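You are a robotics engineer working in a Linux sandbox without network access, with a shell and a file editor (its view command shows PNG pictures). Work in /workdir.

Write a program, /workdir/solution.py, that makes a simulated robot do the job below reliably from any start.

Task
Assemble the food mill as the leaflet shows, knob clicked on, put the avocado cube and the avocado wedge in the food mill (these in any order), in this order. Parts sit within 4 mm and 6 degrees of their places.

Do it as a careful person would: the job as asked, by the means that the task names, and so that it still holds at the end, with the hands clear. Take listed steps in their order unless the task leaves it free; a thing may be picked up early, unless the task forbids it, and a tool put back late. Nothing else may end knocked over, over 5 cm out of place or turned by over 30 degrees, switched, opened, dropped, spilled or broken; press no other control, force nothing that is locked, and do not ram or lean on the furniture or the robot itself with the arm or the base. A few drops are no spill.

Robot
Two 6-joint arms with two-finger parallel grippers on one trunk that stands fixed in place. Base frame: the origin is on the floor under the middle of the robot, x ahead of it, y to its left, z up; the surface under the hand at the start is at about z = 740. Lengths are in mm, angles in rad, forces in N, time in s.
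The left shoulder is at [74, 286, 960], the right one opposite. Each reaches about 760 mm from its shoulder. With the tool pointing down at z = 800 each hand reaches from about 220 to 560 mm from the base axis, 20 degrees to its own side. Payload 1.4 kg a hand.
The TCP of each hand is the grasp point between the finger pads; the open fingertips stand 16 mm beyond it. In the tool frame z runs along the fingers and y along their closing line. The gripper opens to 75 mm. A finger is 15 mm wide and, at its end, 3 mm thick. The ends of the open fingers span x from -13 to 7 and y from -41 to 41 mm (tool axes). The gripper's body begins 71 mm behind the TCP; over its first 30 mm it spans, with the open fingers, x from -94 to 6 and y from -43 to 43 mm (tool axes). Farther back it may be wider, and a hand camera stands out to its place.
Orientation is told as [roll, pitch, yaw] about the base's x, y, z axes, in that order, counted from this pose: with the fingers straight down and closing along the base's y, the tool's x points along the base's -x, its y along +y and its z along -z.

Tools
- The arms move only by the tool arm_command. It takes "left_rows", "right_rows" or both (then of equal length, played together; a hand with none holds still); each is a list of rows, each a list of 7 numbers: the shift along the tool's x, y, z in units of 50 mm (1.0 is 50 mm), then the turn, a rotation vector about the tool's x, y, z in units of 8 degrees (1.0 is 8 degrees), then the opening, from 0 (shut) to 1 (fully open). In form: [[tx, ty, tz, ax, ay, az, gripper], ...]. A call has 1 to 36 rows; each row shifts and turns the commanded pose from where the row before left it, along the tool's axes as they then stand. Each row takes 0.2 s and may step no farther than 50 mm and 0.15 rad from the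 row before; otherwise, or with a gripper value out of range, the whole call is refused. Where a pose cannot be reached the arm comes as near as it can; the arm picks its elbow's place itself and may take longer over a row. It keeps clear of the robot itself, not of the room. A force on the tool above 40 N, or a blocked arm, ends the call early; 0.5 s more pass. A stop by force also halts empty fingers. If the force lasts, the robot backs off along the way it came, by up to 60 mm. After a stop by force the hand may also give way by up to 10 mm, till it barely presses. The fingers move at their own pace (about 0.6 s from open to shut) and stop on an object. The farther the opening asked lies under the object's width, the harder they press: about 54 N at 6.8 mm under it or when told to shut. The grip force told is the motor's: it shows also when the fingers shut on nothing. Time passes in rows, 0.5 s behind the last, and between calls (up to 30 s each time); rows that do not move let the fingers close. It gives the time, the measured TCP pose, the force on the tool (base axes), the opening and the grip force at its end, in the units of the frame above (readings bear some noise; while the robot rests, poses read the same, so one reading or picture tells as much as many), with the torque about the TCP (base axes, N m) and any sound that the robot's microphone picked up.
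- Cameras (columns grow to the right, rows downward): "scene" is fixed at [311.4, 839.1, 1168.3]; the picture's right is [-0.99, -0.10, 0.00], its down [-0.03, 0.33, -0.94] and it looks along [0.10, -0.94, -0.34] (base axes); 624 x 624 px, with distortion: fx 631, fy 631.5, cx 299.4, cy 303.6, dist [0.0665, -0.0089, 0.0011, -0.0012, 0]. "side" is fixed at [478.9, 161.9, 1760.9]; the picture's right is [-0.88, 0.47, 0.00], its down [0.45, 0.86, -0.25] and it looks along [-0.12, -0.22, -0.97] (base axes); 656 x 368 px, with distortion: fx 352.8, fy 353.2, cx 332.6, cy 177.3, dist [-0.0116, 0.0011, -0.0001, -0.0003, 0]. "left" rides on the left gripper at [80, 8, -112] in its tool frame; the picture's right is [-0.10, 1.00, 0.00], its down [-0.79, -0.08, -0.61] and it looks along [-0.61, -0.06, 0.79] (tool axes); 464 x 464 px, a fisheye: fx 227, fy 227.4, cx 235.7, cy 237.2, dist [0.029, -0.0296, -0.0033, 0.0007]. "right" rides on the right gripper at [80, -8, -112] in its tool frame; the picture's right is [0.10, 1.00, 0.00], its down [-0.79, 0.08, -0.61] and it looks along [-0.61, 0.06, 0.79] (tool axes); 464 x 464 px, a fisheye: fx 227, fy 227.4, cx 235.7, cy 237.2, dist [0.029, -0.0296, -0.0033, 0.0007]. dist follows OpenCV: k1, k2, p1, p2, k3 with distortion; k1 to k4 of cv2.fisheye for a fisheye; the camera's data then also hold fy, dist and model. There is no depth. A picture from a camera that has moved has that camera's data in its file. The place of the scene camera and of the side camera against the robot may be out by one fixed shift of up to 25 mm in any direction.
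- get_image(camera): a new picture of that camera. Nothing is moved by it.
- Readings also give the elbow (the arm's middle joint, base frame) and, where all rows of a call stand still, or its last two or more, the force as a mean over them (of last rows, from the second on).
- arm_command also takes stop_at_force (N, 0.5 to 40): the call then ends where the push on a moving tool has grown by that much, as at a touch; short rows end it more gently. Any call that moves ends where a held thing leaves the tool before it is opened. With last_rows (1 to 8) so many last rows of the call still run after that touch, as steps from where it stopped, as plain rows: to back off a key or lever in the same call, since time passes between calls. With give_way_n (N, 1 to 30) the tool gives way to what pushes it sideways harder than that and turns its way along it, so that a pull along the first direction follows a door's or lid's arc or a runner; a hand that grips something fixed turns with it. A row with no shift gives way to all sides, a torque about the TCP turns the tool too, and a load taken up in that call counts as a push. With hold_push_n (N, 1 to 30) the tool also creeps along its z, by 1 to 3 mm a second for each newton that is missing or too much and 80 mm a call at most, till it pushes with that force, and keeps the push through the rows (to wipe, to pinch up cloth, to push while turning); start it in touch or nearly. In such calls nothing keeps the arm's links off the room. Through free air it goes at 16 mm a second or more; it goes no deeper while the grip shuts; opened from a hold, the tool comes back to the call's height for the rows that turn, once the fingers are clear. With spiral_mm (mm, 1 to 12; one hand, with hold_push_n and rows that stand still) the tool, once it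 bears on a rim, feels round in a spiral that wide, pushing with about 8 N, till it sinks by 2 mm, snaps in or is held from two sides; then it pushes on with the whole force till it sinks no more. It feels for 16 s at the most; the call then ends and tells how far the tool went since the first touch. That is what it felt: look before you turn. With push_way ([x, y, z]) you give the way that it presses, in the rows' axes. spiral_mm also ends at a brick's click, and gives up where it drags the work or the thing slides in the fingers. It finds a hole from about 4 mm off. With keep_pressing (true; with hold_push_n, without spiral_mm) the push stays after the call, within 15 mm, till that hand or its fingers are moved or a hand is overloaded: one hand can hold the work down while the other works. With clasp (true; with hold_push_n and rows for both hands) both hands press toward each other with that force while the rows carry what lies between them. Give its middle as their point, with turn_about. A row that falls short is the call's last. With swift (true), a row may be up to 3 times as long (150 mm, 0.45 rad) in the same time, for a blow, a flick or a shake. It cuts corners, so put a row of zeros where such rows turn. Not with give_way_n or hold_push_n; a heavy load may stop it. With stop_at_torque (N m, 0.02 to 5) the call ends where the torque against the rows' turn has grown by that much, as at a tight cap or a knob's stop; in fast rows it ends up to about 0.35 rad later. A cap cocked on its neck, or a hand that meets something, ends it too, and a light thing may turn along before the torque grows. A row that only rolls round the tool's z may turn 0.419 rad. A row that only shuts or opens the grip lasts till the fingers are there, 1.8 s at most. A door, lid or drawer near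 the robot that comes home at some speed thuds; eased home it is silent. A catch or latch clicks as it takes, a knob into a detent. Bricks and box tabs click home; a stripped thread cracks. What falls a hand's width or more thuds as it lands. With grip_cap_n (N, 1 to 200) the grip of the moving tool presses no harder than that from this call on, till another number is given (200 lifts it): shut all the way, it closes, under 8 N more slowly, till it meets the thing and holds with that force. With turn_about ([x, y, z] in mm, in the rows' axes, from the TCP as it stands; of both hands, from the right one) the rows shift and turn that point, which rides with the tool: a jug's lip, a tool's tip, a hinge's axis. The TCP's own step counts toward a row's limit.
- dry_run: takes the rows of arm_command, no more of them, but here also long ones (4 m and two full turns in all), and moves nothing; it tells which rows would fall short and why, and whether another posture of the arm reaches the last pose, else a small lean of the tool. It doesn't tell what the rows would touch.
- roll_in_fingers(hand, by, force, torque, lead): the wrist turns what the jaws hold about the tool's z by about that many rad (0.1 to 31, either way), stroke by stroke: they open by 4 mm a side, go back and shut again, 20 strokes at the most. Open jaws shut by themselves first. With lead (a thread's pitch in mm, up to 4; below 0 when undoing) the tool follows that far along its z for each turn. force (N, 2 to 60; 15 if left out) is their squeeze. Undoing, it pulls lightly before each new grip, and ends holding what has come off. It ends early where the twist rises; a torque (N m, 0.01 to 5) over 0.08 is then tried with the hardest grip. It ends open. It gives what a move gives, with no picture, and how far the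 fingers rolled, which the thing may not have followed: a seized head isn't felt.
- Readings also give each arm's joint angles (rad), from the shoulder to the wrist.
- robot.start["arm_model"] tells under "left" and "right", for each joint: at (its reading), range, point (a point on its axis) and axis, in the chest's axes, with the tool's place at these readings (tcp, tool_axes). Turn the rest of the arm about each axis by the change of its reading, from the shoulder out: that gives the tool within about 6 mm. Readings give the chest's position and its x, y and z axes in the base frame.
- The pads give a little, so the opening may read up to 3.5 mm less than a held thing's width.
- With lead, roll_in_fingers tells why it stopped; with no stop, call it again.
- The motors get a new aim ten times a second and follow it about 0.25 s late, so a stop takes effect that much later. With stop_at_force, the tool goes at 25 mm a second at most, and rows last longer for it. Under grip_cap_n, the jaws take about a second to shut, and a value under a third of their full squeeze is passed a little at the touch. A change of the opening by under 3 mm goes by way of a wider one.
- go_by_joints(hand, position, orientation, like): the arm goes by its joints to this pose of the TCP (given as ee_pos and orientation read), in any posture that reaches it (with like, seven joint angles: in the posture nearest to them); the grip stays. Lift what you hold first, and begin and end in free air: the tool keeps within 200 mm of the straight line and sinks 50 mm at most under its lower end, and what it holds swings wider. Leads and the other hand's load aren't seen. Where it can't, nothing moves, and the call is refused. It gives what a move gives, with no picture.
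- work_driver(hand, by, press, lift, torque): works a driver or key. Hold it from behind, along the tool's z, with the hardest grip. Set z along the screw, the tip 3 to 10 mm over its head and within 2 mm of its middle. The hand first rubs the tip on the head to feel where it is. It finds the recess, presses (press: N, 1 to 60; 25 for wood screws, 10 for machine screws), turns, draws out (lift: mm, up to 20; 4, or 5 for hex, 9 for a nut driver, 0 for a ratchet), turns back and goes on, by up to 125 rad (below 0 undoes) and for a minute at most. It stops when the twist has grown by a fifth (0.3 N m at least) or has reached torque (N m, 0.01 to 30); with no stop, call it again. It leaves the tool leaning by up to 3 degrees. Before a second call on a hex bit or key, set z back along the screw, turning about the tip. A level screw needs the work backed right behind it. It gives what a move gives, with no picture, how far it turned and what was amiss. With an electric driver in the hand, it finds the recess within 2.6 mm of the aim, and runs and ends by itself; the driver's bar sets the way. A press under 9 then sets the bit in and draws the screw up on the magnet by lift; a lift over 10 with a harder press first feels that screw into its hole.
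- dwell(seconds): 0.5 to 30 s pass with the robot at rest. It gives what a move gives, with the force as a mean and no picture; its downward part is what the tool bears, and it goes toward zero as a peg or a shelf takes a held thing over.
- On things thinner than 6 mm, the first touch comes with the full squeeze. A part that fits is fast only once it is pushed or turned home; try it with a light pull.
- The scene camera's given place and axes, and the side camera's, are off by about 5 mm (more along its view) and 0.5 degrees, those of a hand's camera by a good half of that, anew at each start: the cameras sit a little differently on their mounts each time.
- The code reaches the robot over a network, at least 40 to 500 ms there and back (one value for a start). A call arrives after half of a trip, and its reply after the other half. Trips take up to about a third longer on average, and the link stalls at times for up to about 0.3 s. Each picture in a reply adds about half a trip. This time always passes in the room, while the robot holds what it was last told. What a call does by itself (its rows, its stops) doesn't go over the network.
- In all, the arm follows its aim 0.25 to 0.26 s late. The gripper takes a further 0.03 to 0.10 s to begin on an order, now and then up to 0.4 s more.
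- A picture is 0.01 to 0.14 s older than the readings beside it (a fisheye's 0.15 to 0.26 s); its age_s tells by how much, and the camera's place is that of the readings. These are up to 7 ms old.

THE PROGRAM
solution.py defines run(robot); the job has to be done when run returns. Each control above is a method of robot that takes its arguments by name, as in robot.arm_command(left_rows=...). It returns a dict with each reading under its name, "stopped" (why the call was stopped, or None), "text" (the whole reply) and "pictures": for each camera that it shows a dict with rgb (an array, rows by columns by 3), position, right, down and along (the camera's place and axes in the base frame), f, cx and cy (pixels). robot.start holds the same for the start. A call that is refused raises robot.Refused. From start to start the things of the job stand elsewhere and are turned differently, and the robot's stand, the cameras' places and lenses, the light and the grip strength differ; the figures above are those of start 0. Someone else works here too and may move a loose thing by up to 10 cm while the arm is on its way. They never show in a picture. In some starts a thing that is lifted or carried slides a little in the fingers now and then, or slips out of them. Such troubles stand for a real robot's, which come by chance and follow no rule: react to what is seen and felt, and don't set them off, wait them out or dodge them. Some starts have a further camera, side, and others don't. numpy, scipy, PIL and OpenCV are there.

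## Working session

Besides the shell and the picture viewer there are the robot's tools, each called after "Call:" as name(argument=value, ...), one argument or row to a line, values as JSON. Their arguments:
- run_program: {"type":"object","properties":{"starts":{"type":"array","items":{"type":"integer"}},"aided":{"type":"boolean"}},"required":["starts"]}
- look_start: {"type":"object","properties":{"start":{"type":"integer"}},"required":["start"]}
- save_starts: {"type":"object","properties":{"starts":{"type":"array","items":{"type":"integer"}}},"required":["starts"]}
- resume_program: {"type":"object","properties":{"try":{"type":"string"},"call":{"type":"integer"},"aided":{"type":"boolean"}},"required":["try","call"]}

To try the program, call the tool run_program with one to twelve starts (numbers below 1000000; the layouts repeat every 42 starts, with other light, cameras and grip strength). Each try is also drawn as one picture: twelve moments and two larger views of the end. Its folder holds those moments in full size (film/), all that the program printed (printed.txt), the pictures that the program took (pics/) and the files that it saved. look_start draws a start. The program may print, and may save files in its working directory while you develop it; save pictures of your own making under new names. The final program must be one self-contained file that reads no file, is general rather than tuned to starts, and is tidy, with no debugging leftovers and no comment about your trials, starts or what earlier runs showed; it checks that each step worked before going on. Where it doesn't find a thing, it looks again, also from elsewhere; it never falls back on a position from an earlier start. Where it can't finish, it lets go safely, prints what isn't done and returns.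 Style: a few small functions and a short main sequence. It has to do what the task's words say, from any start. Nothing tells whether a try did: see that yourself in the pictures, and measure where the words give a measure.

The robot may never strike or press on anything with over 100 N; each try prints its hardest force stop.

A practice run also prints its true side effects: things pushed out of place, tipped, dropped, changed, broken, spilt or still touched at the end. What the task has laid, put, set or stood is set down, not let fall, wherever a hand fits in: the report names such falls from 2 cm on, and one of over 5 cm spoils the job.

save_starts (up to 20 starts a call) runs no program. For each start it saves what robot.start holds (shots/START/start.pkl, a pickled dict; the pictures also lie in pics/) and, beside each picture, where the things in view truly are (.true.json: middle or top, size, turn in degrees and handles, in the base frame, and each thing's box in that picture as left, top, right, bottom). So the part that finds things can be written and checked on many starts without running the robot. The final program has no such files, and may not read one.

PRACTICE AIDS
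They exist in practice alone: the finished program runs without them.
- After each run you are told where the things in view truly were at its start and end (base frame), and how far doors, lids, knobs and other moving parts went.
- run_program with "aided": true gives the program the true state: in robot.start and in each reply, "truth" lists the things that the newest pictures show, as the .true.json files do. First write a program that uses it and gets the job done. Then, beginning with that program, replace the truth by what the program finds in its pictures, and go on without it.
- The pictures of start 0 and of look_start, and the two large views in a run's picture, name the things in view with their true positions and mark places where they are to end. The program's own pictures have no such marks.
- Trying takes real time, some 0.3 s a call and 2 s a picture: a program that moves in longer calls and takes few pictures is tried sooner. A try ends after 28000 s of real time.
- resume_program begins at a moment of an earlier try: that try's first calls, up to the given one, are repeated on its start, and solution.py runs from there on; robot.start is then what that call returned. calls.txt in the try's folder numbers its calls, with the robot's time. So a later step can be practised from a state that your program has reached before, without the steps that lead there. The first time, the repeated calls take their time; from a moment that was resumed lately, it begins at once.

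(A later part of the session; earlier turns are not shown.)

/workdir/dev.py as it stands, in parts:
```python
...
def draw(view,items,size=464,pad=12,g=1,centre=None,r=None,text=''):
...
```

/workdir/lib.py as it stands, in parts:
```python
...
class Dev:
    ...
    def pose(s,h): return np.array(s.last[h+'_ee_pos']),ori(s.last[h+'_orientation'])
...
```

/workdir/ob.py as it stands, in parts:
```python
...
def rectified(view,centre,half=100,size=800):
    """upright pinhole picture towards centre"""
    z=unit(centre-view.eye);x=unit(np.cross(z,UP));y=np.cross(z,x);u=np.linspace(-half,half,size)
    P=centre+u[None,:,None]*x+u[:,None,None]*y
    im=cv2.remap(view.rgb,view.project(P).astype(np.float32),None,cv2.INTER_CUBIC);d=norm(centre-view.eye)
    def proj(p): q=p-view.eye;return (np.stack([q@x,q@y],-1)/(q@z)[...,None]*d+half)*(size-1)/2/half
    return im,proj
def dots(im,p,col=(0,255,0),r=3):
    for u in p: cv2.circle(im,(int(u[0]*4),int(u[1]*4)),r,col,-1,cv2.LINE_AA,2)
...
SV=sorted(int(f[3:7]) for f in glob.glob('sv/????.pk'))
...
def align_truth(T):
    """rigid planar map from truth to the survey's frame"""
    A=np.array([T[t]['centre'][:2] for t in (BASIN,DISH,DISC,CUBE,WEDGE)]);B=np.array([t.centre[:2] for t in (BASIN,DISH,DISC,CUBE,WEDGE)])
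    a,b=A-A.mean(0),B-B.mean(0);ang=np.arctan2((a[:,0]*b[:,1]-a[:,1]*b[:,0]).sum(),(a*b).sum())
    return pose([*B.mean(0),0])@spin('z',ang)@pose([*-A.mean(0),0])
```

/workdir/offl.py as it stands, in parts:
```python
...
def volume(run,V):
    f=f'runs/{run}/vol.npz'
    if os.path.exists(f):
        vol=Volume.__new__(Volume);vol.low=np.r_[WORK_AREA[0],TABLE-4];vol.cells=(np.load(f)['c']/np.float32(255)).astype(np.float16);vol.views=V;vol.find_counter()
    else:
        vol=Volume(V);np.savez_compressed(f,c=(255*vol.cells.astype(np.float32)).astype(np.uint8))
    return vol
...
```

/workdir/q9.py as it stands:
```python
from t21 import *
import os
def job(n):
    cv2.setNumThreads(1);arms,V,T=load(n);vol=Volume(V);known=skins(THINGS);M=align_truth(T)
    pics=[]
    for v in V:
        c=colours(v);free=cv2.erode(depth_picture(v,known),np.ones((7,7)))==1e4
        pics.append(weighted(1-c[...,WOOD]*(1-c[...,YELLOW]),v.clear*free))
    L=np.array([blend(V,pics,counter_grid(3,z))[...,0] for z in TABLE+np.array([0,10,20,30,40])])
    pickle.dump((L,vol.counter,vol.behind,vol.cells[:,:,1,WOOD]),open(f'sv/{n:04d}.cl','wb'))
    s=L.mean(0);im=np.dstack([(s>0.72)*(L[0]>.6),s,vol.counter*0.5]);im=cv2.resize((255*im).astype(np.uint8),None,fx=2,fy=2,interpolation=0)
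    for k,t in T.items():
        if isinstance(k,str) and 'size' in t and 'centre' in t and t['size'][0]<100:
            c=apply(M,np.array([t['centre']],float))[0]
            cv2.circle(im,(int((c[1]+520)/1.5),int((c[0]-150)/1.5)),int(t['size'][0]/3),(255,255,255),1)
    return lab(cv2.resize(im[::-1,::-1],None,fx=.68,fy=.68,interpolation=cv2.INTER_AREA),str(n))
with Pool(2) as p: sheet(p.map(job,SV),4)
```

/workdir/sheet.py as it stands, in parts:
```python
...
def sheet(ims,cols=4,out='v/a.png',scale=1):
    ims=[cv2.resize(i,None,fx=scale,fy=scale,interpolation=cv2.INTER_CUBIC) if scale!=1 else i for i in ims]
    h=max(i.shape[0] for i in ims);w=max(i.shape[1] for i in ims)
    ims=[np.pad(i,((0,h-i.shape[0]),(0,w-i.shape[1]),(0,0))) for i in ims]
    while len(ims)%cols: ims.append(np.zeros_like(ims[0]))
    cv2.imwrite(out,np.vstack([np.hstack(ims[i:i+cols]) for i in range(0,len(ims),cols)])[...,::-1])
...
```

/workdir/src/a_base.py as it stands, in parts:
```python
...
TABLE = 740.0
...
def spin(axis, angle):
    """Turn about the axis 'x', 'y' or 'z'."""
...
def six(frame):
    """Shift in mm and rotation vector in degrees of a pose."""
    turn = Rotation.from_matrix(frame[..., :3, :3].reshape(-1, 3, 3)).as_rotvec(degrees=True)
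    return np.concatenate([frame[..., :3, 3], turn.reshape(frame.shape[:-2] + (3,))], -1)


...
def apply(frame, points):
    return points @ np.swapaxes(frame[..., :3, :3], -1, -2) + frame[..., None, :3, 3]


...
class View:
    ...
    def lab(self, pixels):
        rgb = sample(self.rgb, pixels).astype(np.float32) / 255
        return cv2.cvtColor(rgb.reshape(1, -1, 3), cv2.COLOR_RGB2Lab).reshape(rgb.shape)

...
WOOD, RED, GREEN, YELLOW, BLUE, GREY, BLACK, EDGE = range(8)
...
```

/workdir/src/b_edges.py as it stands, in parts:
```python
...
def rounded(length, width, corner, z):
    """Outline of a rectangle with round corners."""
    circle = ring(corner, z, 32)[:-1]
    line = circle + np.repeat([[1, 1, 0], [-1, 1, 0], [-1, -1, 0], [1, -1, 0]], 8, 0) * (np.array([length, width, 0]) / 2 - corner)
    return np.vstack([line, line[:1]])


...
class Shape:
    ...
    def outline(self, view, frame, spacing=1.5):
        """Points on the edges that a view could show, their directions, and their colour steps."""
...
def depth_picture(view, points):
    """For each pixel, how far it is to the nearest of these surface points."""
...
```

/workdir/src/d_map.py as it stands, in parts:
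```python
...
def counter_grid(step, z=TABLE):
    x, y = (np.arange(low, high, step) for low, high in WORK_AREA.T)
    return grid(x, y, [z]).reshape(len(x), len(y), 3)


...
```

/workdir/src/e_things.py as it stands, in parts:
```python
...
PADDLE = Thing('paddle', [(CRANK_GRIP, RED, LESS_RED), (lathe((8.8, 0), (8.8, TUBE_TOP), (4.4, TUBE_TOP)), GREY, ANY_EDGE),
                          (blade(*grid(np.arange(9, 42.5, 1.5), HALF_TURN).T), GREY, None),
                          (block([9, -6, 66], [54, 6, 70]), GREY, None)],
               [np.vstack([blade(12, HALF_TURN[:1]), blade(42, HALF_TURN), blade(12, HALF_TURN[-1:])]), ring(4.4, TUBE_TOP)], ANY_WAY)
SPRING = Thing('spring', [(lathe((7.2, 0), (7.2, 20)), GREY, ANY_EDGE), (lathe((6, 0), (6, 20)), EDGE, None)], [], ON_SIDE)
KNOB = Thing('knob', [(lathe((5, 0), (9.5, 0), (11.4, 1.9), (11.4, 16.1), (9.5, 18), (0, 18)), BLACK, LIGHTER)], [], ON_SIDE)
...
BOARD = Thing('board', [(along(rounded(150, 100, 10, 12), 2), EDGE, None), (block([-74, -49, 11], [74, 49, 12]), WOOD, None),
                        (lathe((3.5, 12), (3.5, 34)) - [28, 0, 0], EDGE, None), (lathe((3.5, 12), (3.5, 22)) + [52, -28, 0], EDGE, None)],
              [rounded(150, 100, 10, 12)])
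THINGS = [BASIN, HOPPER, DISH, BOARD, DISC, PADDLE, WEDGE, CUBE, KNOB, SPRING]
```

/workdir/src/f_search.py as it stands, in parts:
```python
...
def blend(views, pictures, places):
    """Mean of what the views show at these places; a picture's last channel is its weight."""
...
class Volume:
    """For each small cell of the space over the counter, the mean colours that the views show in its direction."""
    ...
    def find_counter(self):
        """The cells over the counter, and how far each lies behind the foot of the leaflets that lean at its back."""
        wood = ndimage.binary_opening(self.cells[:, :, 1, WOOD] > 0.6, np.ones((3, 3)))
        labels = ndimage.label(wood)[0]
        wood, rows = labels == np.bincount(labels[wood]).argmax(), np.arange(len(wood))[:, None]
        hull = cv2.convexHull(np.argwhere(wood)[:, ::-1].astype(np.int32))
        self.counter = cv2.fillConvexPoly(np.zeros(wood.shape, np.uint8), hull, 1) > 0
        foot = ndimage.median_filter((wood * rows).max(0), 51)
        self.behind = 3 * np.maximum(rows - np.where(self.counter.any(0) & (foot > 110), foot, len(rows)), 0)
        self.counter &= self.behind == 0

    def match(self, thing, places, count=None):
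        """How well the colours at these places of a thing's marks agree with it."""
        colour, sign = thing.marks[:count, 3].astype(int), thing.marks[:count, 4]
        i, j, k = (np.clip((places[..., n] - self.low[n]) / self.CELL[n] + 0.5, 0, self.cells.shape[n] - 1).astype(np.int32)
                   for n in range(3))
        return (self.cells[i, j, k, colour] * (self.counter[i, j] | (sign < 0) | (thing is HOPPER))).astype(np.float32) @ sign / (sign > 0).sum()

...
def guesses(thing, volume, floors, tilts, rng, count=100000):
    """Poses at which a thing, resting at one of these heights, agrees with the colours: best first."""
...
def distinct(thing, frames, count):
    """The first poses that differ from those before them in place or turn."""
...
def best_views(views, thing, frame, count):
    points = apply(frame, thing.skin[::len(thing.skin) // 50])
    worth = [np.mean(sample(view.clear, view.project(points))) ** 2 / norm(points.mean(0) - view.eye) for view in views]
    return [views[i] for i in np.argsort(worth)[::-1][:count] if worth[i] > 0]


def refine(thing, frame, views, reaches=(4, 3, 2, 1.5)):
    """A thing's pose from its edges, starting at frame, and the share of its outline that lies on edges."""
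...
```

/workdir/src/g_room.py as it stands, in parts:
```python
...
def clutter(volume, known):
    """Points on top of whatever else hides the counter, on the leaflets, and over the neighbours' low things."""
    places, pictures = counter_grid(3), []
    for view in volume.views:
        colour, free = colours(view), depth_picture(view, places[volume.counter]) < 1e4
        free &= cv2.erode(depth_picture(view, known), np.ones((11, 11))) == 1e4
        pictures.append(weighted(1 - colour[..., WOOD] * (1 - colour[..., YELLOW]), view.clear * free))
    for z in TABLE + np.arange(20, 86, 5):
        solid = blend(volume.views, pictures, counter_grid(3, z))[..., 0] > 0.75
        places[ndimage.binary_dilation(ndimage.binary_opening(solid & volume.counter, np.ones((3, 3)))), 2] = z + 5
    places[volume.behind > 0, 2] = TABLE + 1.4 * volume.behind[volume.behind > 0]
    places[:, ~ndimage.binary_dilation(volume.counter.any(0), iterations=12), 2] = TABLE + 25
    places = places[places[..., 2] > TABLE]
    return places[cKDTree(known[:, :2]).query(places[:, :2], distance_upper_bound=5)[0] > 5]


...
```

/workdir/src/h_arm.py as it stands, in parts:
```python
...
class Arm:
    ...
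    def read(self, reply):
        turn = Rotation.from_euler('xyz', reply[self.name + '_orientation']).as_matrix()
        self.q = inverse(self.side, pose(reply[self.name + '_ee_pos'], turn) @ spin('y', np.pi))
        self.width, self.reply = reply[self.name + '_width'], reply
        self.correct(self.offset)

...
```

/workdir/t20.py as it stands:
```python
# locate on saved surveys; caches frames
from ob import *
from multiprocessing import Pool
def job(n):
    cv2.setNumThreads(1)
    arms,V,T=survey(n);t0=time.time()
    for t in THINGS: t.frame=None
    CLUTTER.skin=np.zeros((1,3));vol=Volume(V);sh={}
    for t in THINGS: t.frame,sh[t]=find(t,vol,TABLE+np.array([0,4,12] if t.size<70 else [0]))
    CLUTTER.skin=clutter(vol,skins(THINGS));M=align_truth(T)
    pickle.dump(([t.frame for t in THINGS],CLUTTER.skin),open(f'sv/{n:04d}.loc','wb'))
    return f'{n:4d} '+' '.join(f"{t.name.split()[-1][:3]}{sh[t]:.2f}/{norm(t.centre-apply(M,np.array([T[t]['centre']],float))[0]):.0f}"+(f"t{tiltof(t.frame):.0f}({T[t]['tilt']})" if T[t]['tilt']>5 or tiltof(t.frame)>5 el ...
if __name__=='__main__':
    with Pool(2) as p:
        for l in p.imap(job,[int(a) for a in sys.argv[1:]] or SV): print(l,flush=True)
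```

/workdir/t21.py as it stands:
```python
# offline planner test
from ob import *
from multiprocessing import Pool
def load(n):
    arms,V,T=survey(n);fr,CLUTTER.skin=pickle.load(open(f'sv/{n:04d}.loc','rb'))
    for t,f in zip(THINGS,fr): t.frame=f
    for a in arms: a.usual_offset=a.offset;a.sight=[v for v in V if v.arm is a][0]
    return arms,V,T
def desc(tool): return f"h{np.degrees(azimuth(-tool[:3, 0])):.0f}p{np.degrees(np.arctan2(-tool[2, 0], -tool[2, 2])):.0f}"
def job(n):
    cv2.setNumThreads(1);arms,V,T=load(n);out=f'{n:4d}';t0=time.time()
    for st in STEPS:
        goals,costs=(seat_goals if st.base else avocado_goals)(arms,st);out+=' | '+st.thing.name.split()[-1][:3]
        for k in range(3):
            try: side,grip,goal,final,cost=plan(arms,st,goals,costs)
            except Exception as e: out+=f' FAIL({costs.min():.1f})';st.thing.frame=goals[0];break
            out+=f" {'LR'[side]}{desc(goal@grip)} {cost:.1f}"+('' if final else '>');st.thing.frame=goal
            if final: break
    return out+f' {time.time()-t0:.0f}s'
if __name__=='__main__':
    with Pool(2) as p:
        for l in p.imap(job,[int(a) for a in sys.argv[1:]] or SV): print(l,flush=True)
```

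View /workdir/v/a.png

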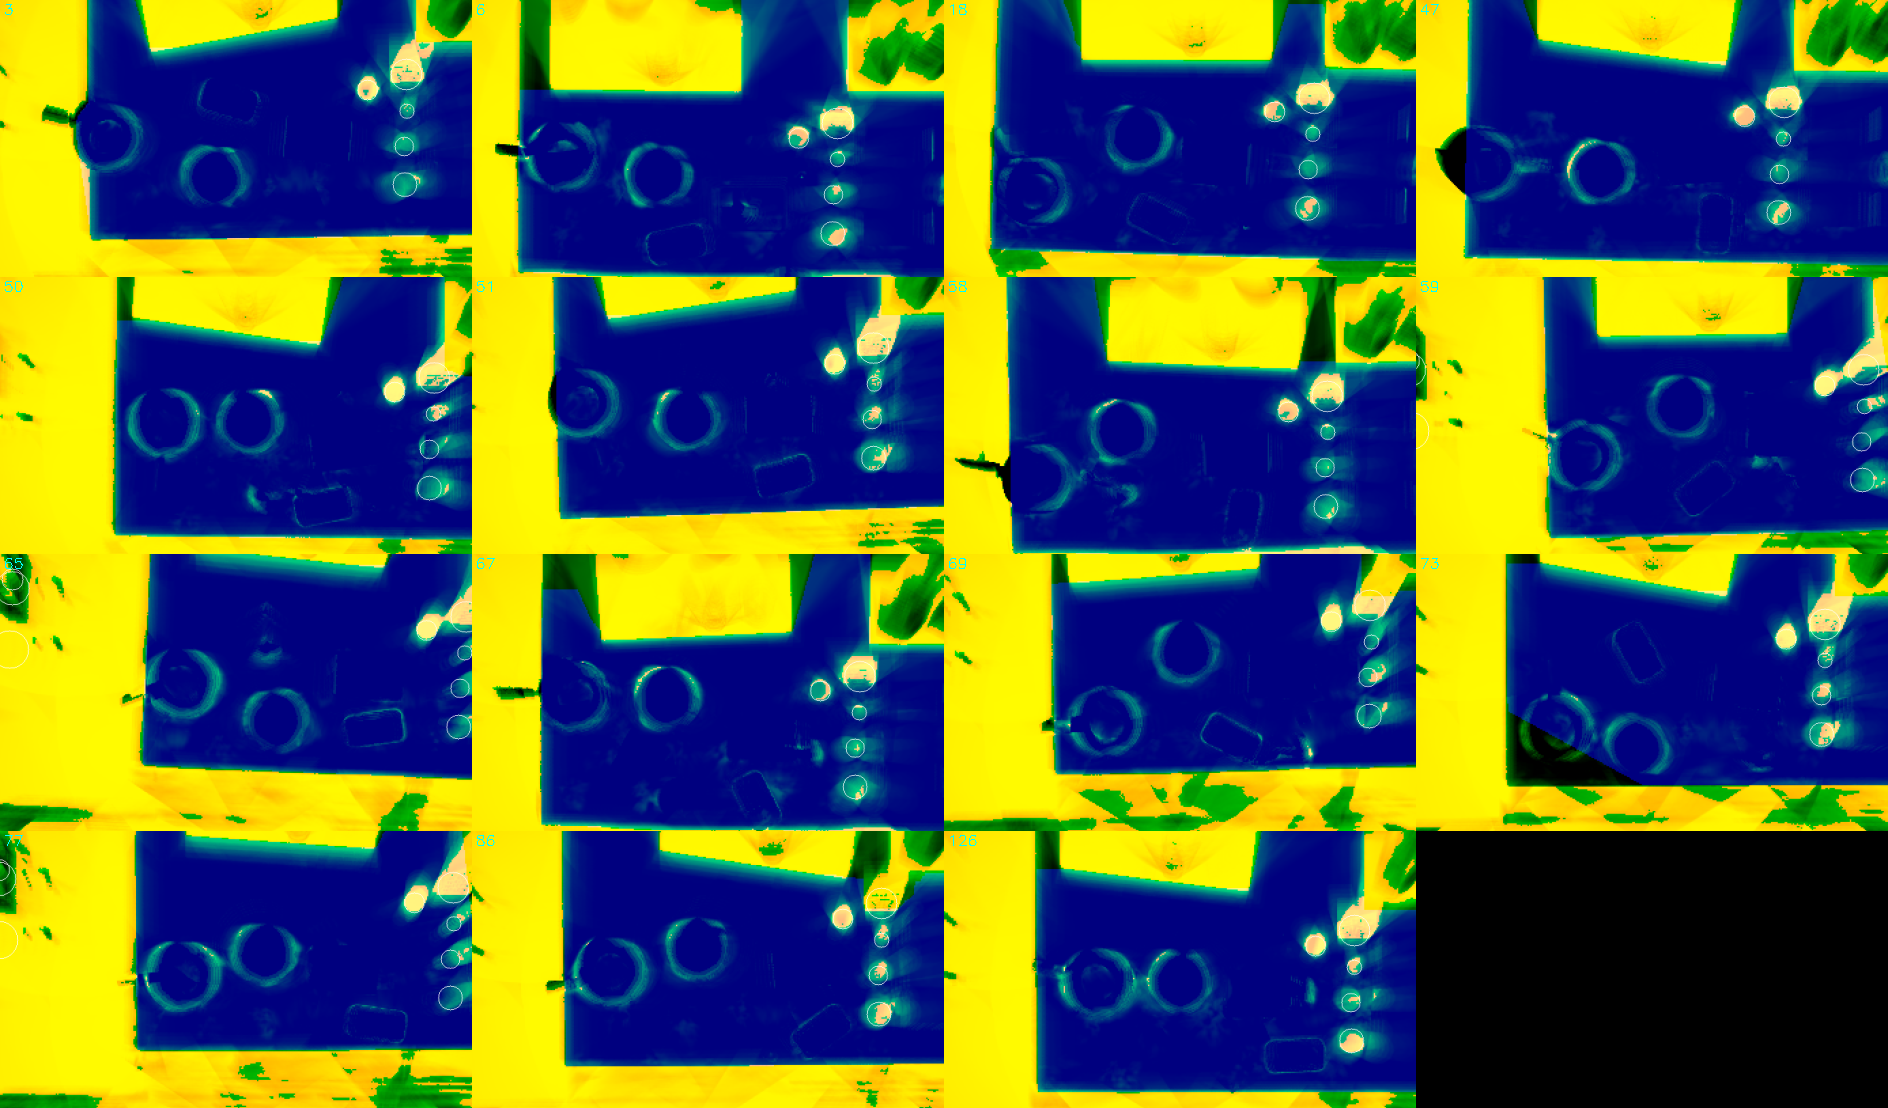

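```bash
cd /workdir && cat > q9b.py <<'E'
from t21 import *
for n in SV:
    L,counter,behind,W=pickle.load(open(f'sv/{n:04d}.cl','rb'));W=W.astype(float)
    wood=ndimage.binary_opening(W>0.6,np.ones((3,3)));lb,k=ndimage.label(wood);ix=range(1,k+1)
    A=ndimage.sum(wood,lb,ix);m=ndimage.mean(W,lb,ix);c=ndimage.center_of_mass(wood,lb,ix)
    print(n,[(int(a),round(b,2),int(150+3*p[0]),int(-520+3*p[1])) for a,b,p in zip(A,m.tolist(),c) if a>60])
E
python3 q9b.py
python3 - <<'E'
s=open('/workdir/q9.py').read()
s=s.replace("free=cv2.erode(depth_picture(v,known),np.ones((7,7)))==1e4","free=(cv2.erode(depth_picture(v,known),np.ones((11,11)))==1e4)&(depth_picture(v,counter_grid(3)[vol.counter])<1e4)")
s=s.replace("np.array([0,10,20,30,40])","np.arange(0,80,10)").replace("(s>0.72)*(L[0]>.6),s,","(s>0.5)*vol.counter,s*vol.counter,")
open('/workdir/q9.py','w').write(s)
E
export OMP_NUM_THREADS=1 OPENBLAS_NUM_THREADS=1; python3 q9.py
```

```text
3 [(36060, 0.9, 470, -103), (502, 0.82, 459, 282)]
6 [(39037, 0.89, 393, -90), (478, 0.78, 416, 317), (77, 0.65, 471, 316), (80, 0.67, 647, -502)]
18 [(38703, 0.9, 436, -68), (411, 0.75, 366, 383), (469, 0.84, 340, 321), (91, 0.63, 601, -346)]
47 [(41175, 0.91, 434, -59), (500, 0.82, 397, 369), (121, 0.67, 440, 425)]
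50 [(32986, 0.91, 437, -141), (502, 0.82, 440, 157), (172, 0.67, 442, 209), (195, 0.69, 494, 128)]
51 [(35157, 0.91, 478, -96), (504, 0.82, 485, 275), (293, 0.69, 533, 298)]
58 [(37747, 0.9, 399, -58), (593, 0.77, 319, 329), (513, 0.87, 317, 315), (63, 0.66, 626, -456)]
59 [(32018, 0.91, 441, -149), (477, 0.83, 364, 148)]
65 [(28687, 0.93, 526, -180), (457, 0.79, 479, 118), (84, 0.69, 484, 170), (237, 0.66, 534, 88), (341, 0.81, 690, 492)]
67 [(37625, 0.89, 396, -93), (505, 0.83, 446, 291), (127, 0.68, 642, -468)]
69 [(83, 0.67, 158, 356), (28712, 0.9, 511, -122), (229, 0.86, 298, -238), (429, 0.81, 391, 160)]
73 [(1790, 0.82, 296, 226), (31415, 0.91, 510, -128), (439, 0.8, 375, 208)]
77 [(28827, 0.92, 514, -149), (493, 0.83, 442, 117), (255, 0.73, 682, 511)]
86 [(32439, 0.91, 471, -82), (485, 0.82, 453, 212), (69, 0.66, 484, 143), (199, 0.7, 504, 207), (426, 0.68, 730, -372)]
126 [(35367, 0.91, 437, -104), (499, 0.8, 426, 179), (217, 0.69, 473, 152)]
```

View /workdir/v/a.png

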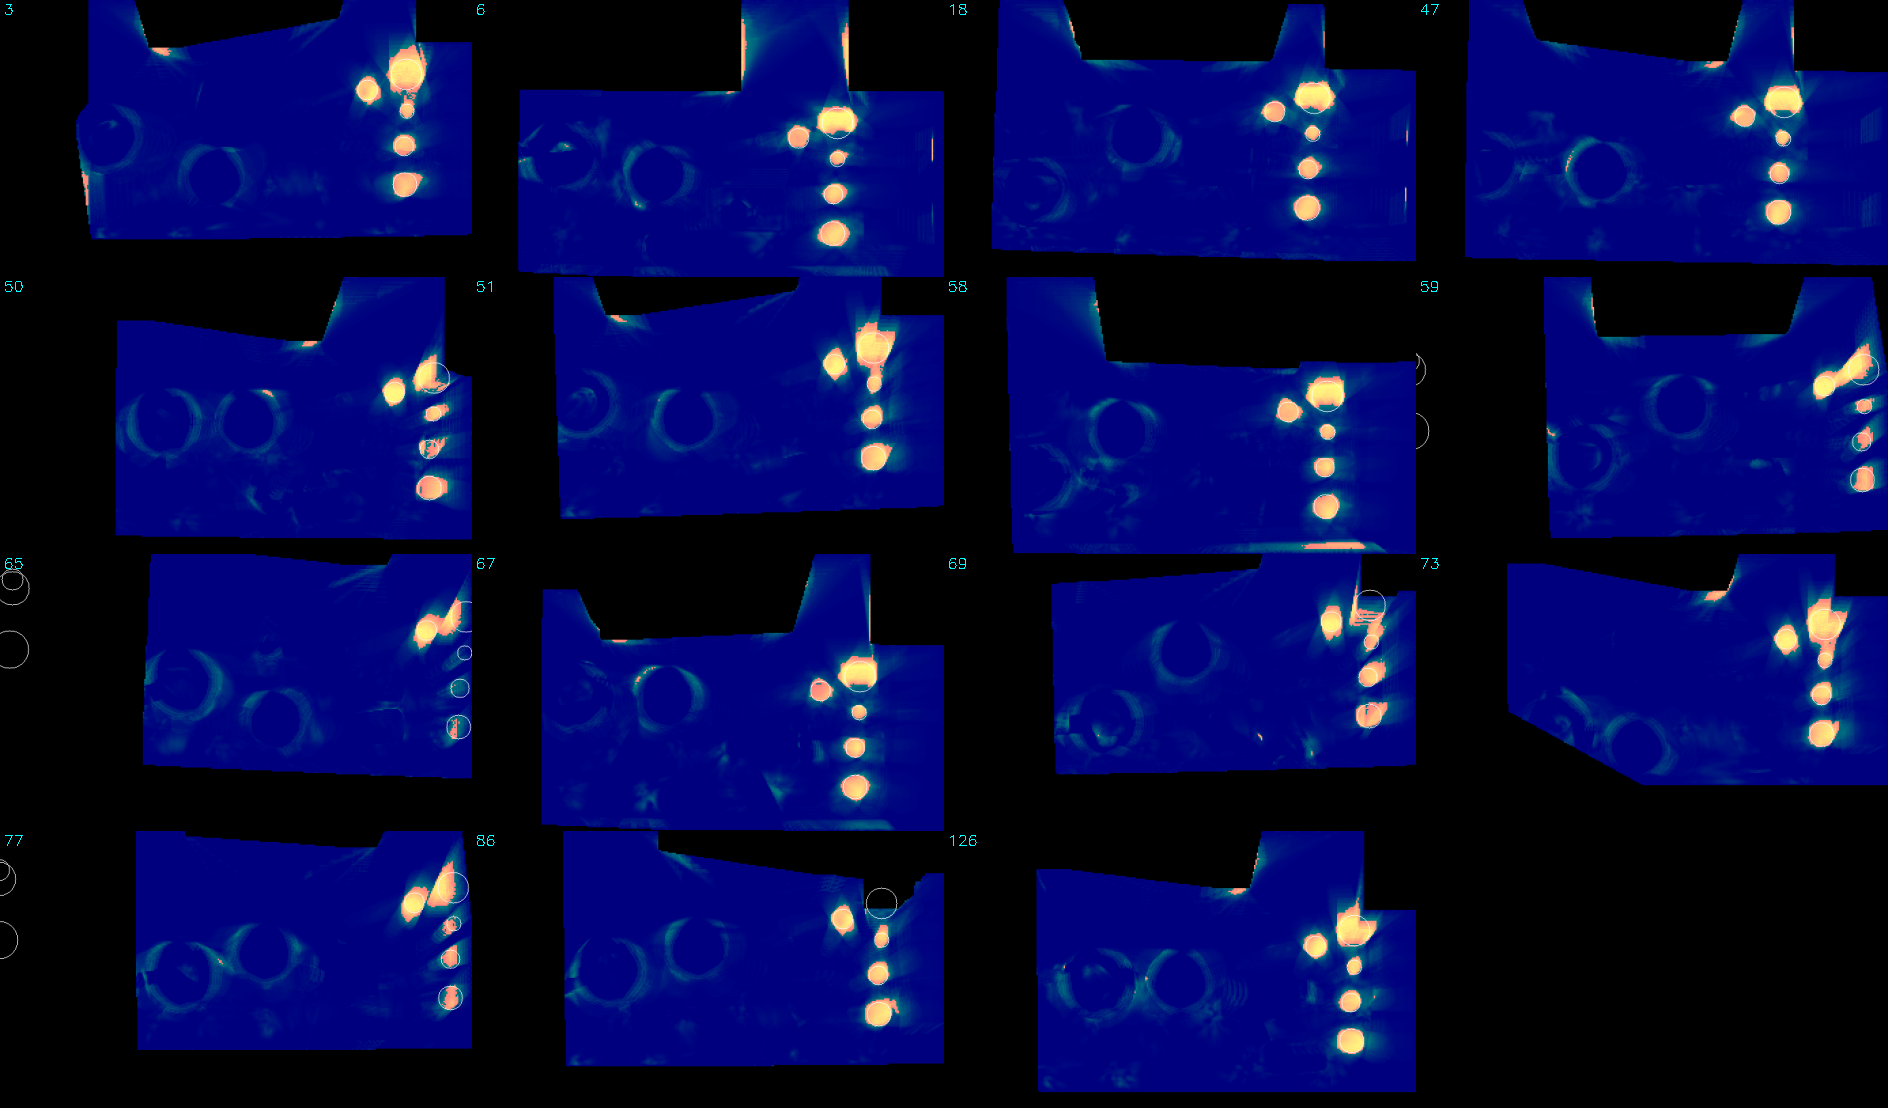

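```bash
cd /workdir && python3 - <<'E'
s=open('src/g_room.py').read()
i=s.index("    for z in TABLE + np.arange(20, 86, 5):");j=s.index("    places[volume.behind > 0, 2]")
s=s[:i]+"""    solid = np.mean([blend(volume.views, pictures, counter_grid(3, z))[..., 0] for z in TABLE + np.arange(0, 80, 10)], 0) > 0.45
    places[ndimage.binary_dilation(ndimage.binary_opening(solid & volume.counter, np.ones((5, 5))), iterations=2), 2] = TABLE + 86
"""+s[j:]
open('src/g_room.py','w').write(s)
s=open('src/f_search.py').read()
s=s.replace("wood, rows = labels == np.bincount(labels[wood]).argmax(), np.arange(len(wood))[:, None]","wood, rows = wood & (np.bincount(labels.ravel())[labels] > 1000), np.arange(len(wood))[:, None]")
open('src/f_search.py','w').write(s)
E
cat > q10.py <<'E'
from t21 import *
arms,V,T=load(6);M=align_truth(T);vol=Volume(V);t=T[BOARD]
F=M@pose([*t['centre'][:2],740])@spin('z',np.radians(t['yaw']))
for G in (F,F@spin('z',np.pi)):
    g,sh=refine(BOARD,G,best_views(V,BOARD,G,5));print('true',six(g),sh,vol.match(BOARD,apply(g,BOARD.marks[:,:3])))
rng=np.random.default_rng(0)
fr=guesses(BOARD,vol,[740],[0],rng)
for f in distinct(BOARD,fr,8): print(six(f),vol.match(BOARD,apply(f,BOARD.marks[:,:3])))
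sheet([draw(v,[(BOARD,F)],400) for v in best_views(V,BOARD,F,3)]+[cv2.resize((255*vol.cells[::-1,::-1,4,[EDGE,WOOD,GREY]].astype(float)).astype(np.uint8),(684,400))],4)
E
python3 q10.py
```

```text
true [299.76 -97.12 736.85   0.01   0.02 -90.64] 0.5610736017888932 0.5064202829202017
true [299.78 -97.12 736.86   0.02  -0.01  89.38] 0.5652292826300429 0.3519766108194987
[ 317.19 -569.27  729.65    0.      0.     86.46] 0.5138132599989572
[  83.78 -145.71  729.83    0.      0.      2.43] 0.5094180297851563
[134.37 -44.06 726.4    0.     0.   -46.21] 0.5084672897060711
[  84.99 -176.35  729.9     0.      0.     -0.21] 0.5063247044881184
[ 79.74 -97.04 729.68   0.     0.     5.5 ] 0.5049081929524738
[ 79.17 -76.73 729.79   0.     0.     6.67] 0.4989026896158854
[ 130.77  -82.93  726.91   -0.     -0.   -119.87] 0.4983778969446816
[  85.41 -122.6   729.8     0.      0.      0.  ] 0.49639366149902375
```

View /workdir/v/a.png

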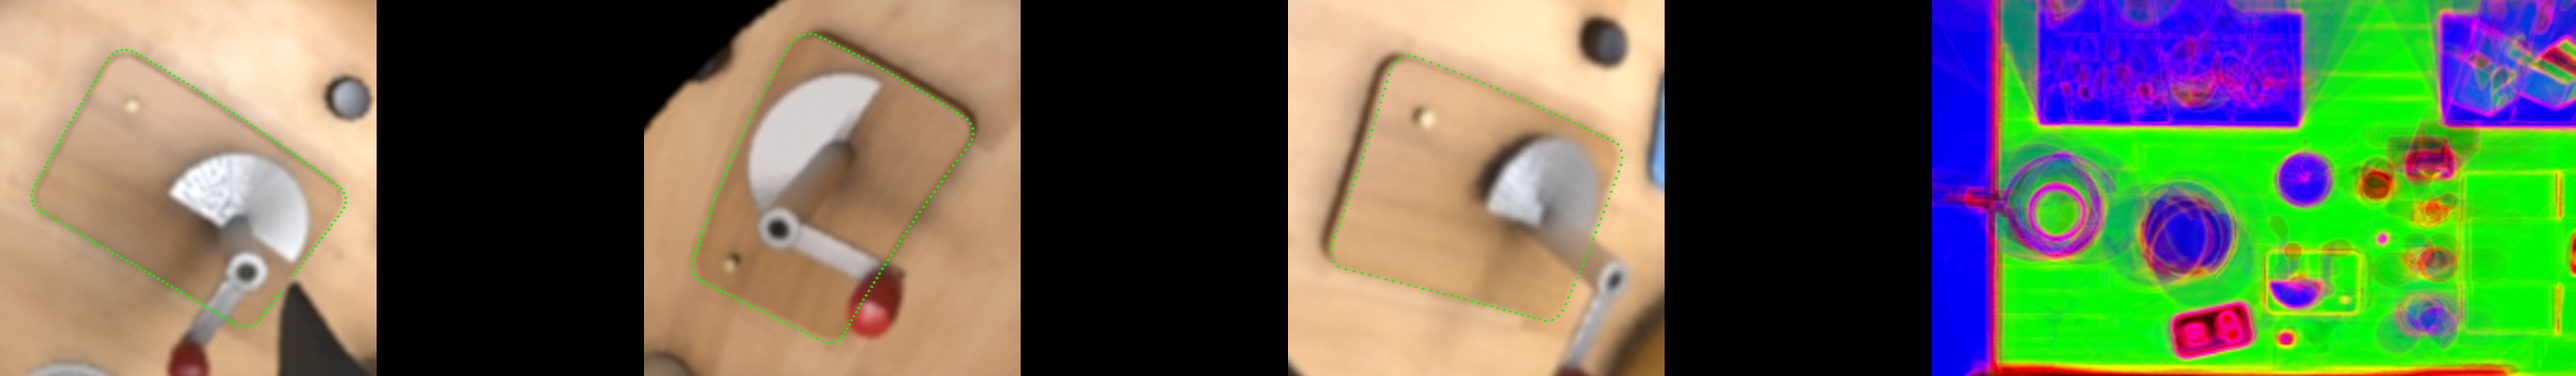

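```bash
cd /workdir && python3 - <<'E'
s=open('src/f_search.py').read()
s=s.replace("        self.counter &= self.behind == 0\n","        self.counter = ndimage.binary_erosion(self.counter & (self.behind == 0))\n")
open('src/f_search.py','w').write(s)
s=open('src/e_things.py').read()
s=s.replace("              [rounded(150, 100, 10, 12)])","              [rounded(150, 100, 10, 10)])")
open('src/e_things.py','w').write(s)
E
export OMP_NUM_THREADS=1 OPENBLAS_NUM_THREADS=1; python3 t20.py | cut -c1-150
cat > q11.py <<'E'
from t21 import *
ims=[]
for n,th in ((47,KNOB),(50,KNOB),(69,KNOB),(65,SPRING),(58,PADDLE),(65,PADDLE)):
    arms,V,T=load(n);print(n,th.name,th.centre,th.frame[:3,2],T[th]['tilt'])
    for v in best_views(V,th,th.frame,3 if th is not PADDLE else 1):
        im,pr=rectified(v,th.centre,max(30,1.3*th.size),300);dots(im,pr(apply(th.frame,th.outline(v,th.frame,3)[:,:3])));ims.append(lab(im,str(n)))
sheet(ims,6)
E
python3 q11.py
```

```text
   3 bas0.85/1 hop0.75/2 dis0.66/2 boa0.51/3 dis0.82/1 pad0.85/1 wed0.85/2 cub0.92/1 kno0.93/1 spr0.56/1 42s
   6 bas0.78/2 hop0.68/2 dis0.73/1 boa0.55/4 dis0.83/1 pad0.80/1 wed0.86/2 cub0.87/1 kno0.90/2 spr0.42/2 41s
  18 bas0.77/2 hop0.79/2 dis0.77/0 boa0.51/4 dis0.77/1 pad0.81/2 wed0.85/2 cub0.87/1 kno0.57/3 spr0.56/1 51s
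  47 bas0.88/1 hop0.75/1 dis0.77/0 boa0.62/5 dis0.84/1 pad0.82/1 wed0.91/2 cub0.88/2 kno0.85/1t82(85) spr0.68/2 41s
  50 bas0.84/2 hop0.82/1 dis0.80/1 boa0.71/6 dis0.86/1 pad0.75/1t55(57) wed0.91/2 cub0.87/1 kno0.69/1t0(143) spr0.56/0 42s
  51 bas0.84/1 hop0.84/2 dis0.85/1 boa0.69/6 dis0.81/1 pad0.65/1t62(65) wed0.93/2 cub0.90/2 kno0.94/2 spr0.51/1 45s
  58 bas0.87/1 hop0.85/2 dis0.71/1 boa0.71/6 dis0.87/2 pad0.74/1t56(57) wed0.90/2 cub0.93/2 kno0.93/1 spr0.62/1 43s
  59 bas0.88/2 hop0.82/1 dis0.81/1 boa0.65/5 dis0.83/2 pad0.61/2t68(71) wed0.92/2 cub0.87/2 kno0.94/1 spr0.70/1 46s
  65 bas0.84/1 hop0.80/2 dis0.77/2 boa0.67/6 dis0.81/1 pad0.63/1t54(57) wed0.90/3 cub0.86/2 kno0.93/2 spr0.74/2t93(90) 41s
  67 bas0.88/1 hop0.75/1 dis0.69/0 boa0.64/4 dis0.86/0 pad0.74/1t49(50) wed0.84/2 cub0.92/2 kno0.94/1 spr0.53/2 41s
  69 bas0.79/2 hop0.74/1 dis0.70/2 boa0.53/4 dis0.79/2 pad0.66/1t56(57) wed0.90/2 cub0.88/1 kno0.85/1t0(180) spr0.60/2 44s
  73 bas0.86/1 hop0.79/1 dis0.65/3 boa0.70/6 dis0.83/1 pad0.73/1t55(57) wed0.77/1 cub0.91/2 kno0.94/1 spr0.58/1 40s
  77 bas0.91/1 hop0.83/1 dis0.85/1 boa0.64/6 dis0.83/1 pad0.80/0 wed0.88/1 cub0.84/1 kno0.93/2 spr0.68/1 29s
  86 bas0.87/1 hop0.79/1 dis0.76/1 boa0.62/7 dis0.82/1 pad0.84/0 wed0.86/2 cub0.84/2 kno0.91/1 spr0.53/1 37s
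 126 bas0.78/1 hop0.78/0 dis0.90/1 boa0.59/7 dis0.82/2 pad0.72/1t49(50) wed0.85/2 cub0.84/2 kno0.94/1 spr0.68/1 29s
47 knob [ 276.17 -195.31  751.06] [ 0.18 -0.97  0.15] 85
50 knob [ 312.11 -244.08  751.9 ] [-0. -0.  1.] 143
69 knob [ 400.3  -271.72  750.08] [-0. -0.  1.] 180
65 spring [ 684.76 -105.06  746.66] [ 0.72 -0.69 -0.05] 90
58 paddle [297.71 157.1  767.5 ] [0.63 0.54 0.56] 57
65 paddle [587.   -71.92 767.5 ] [ 0.78 -0.24  0.59] 57
```

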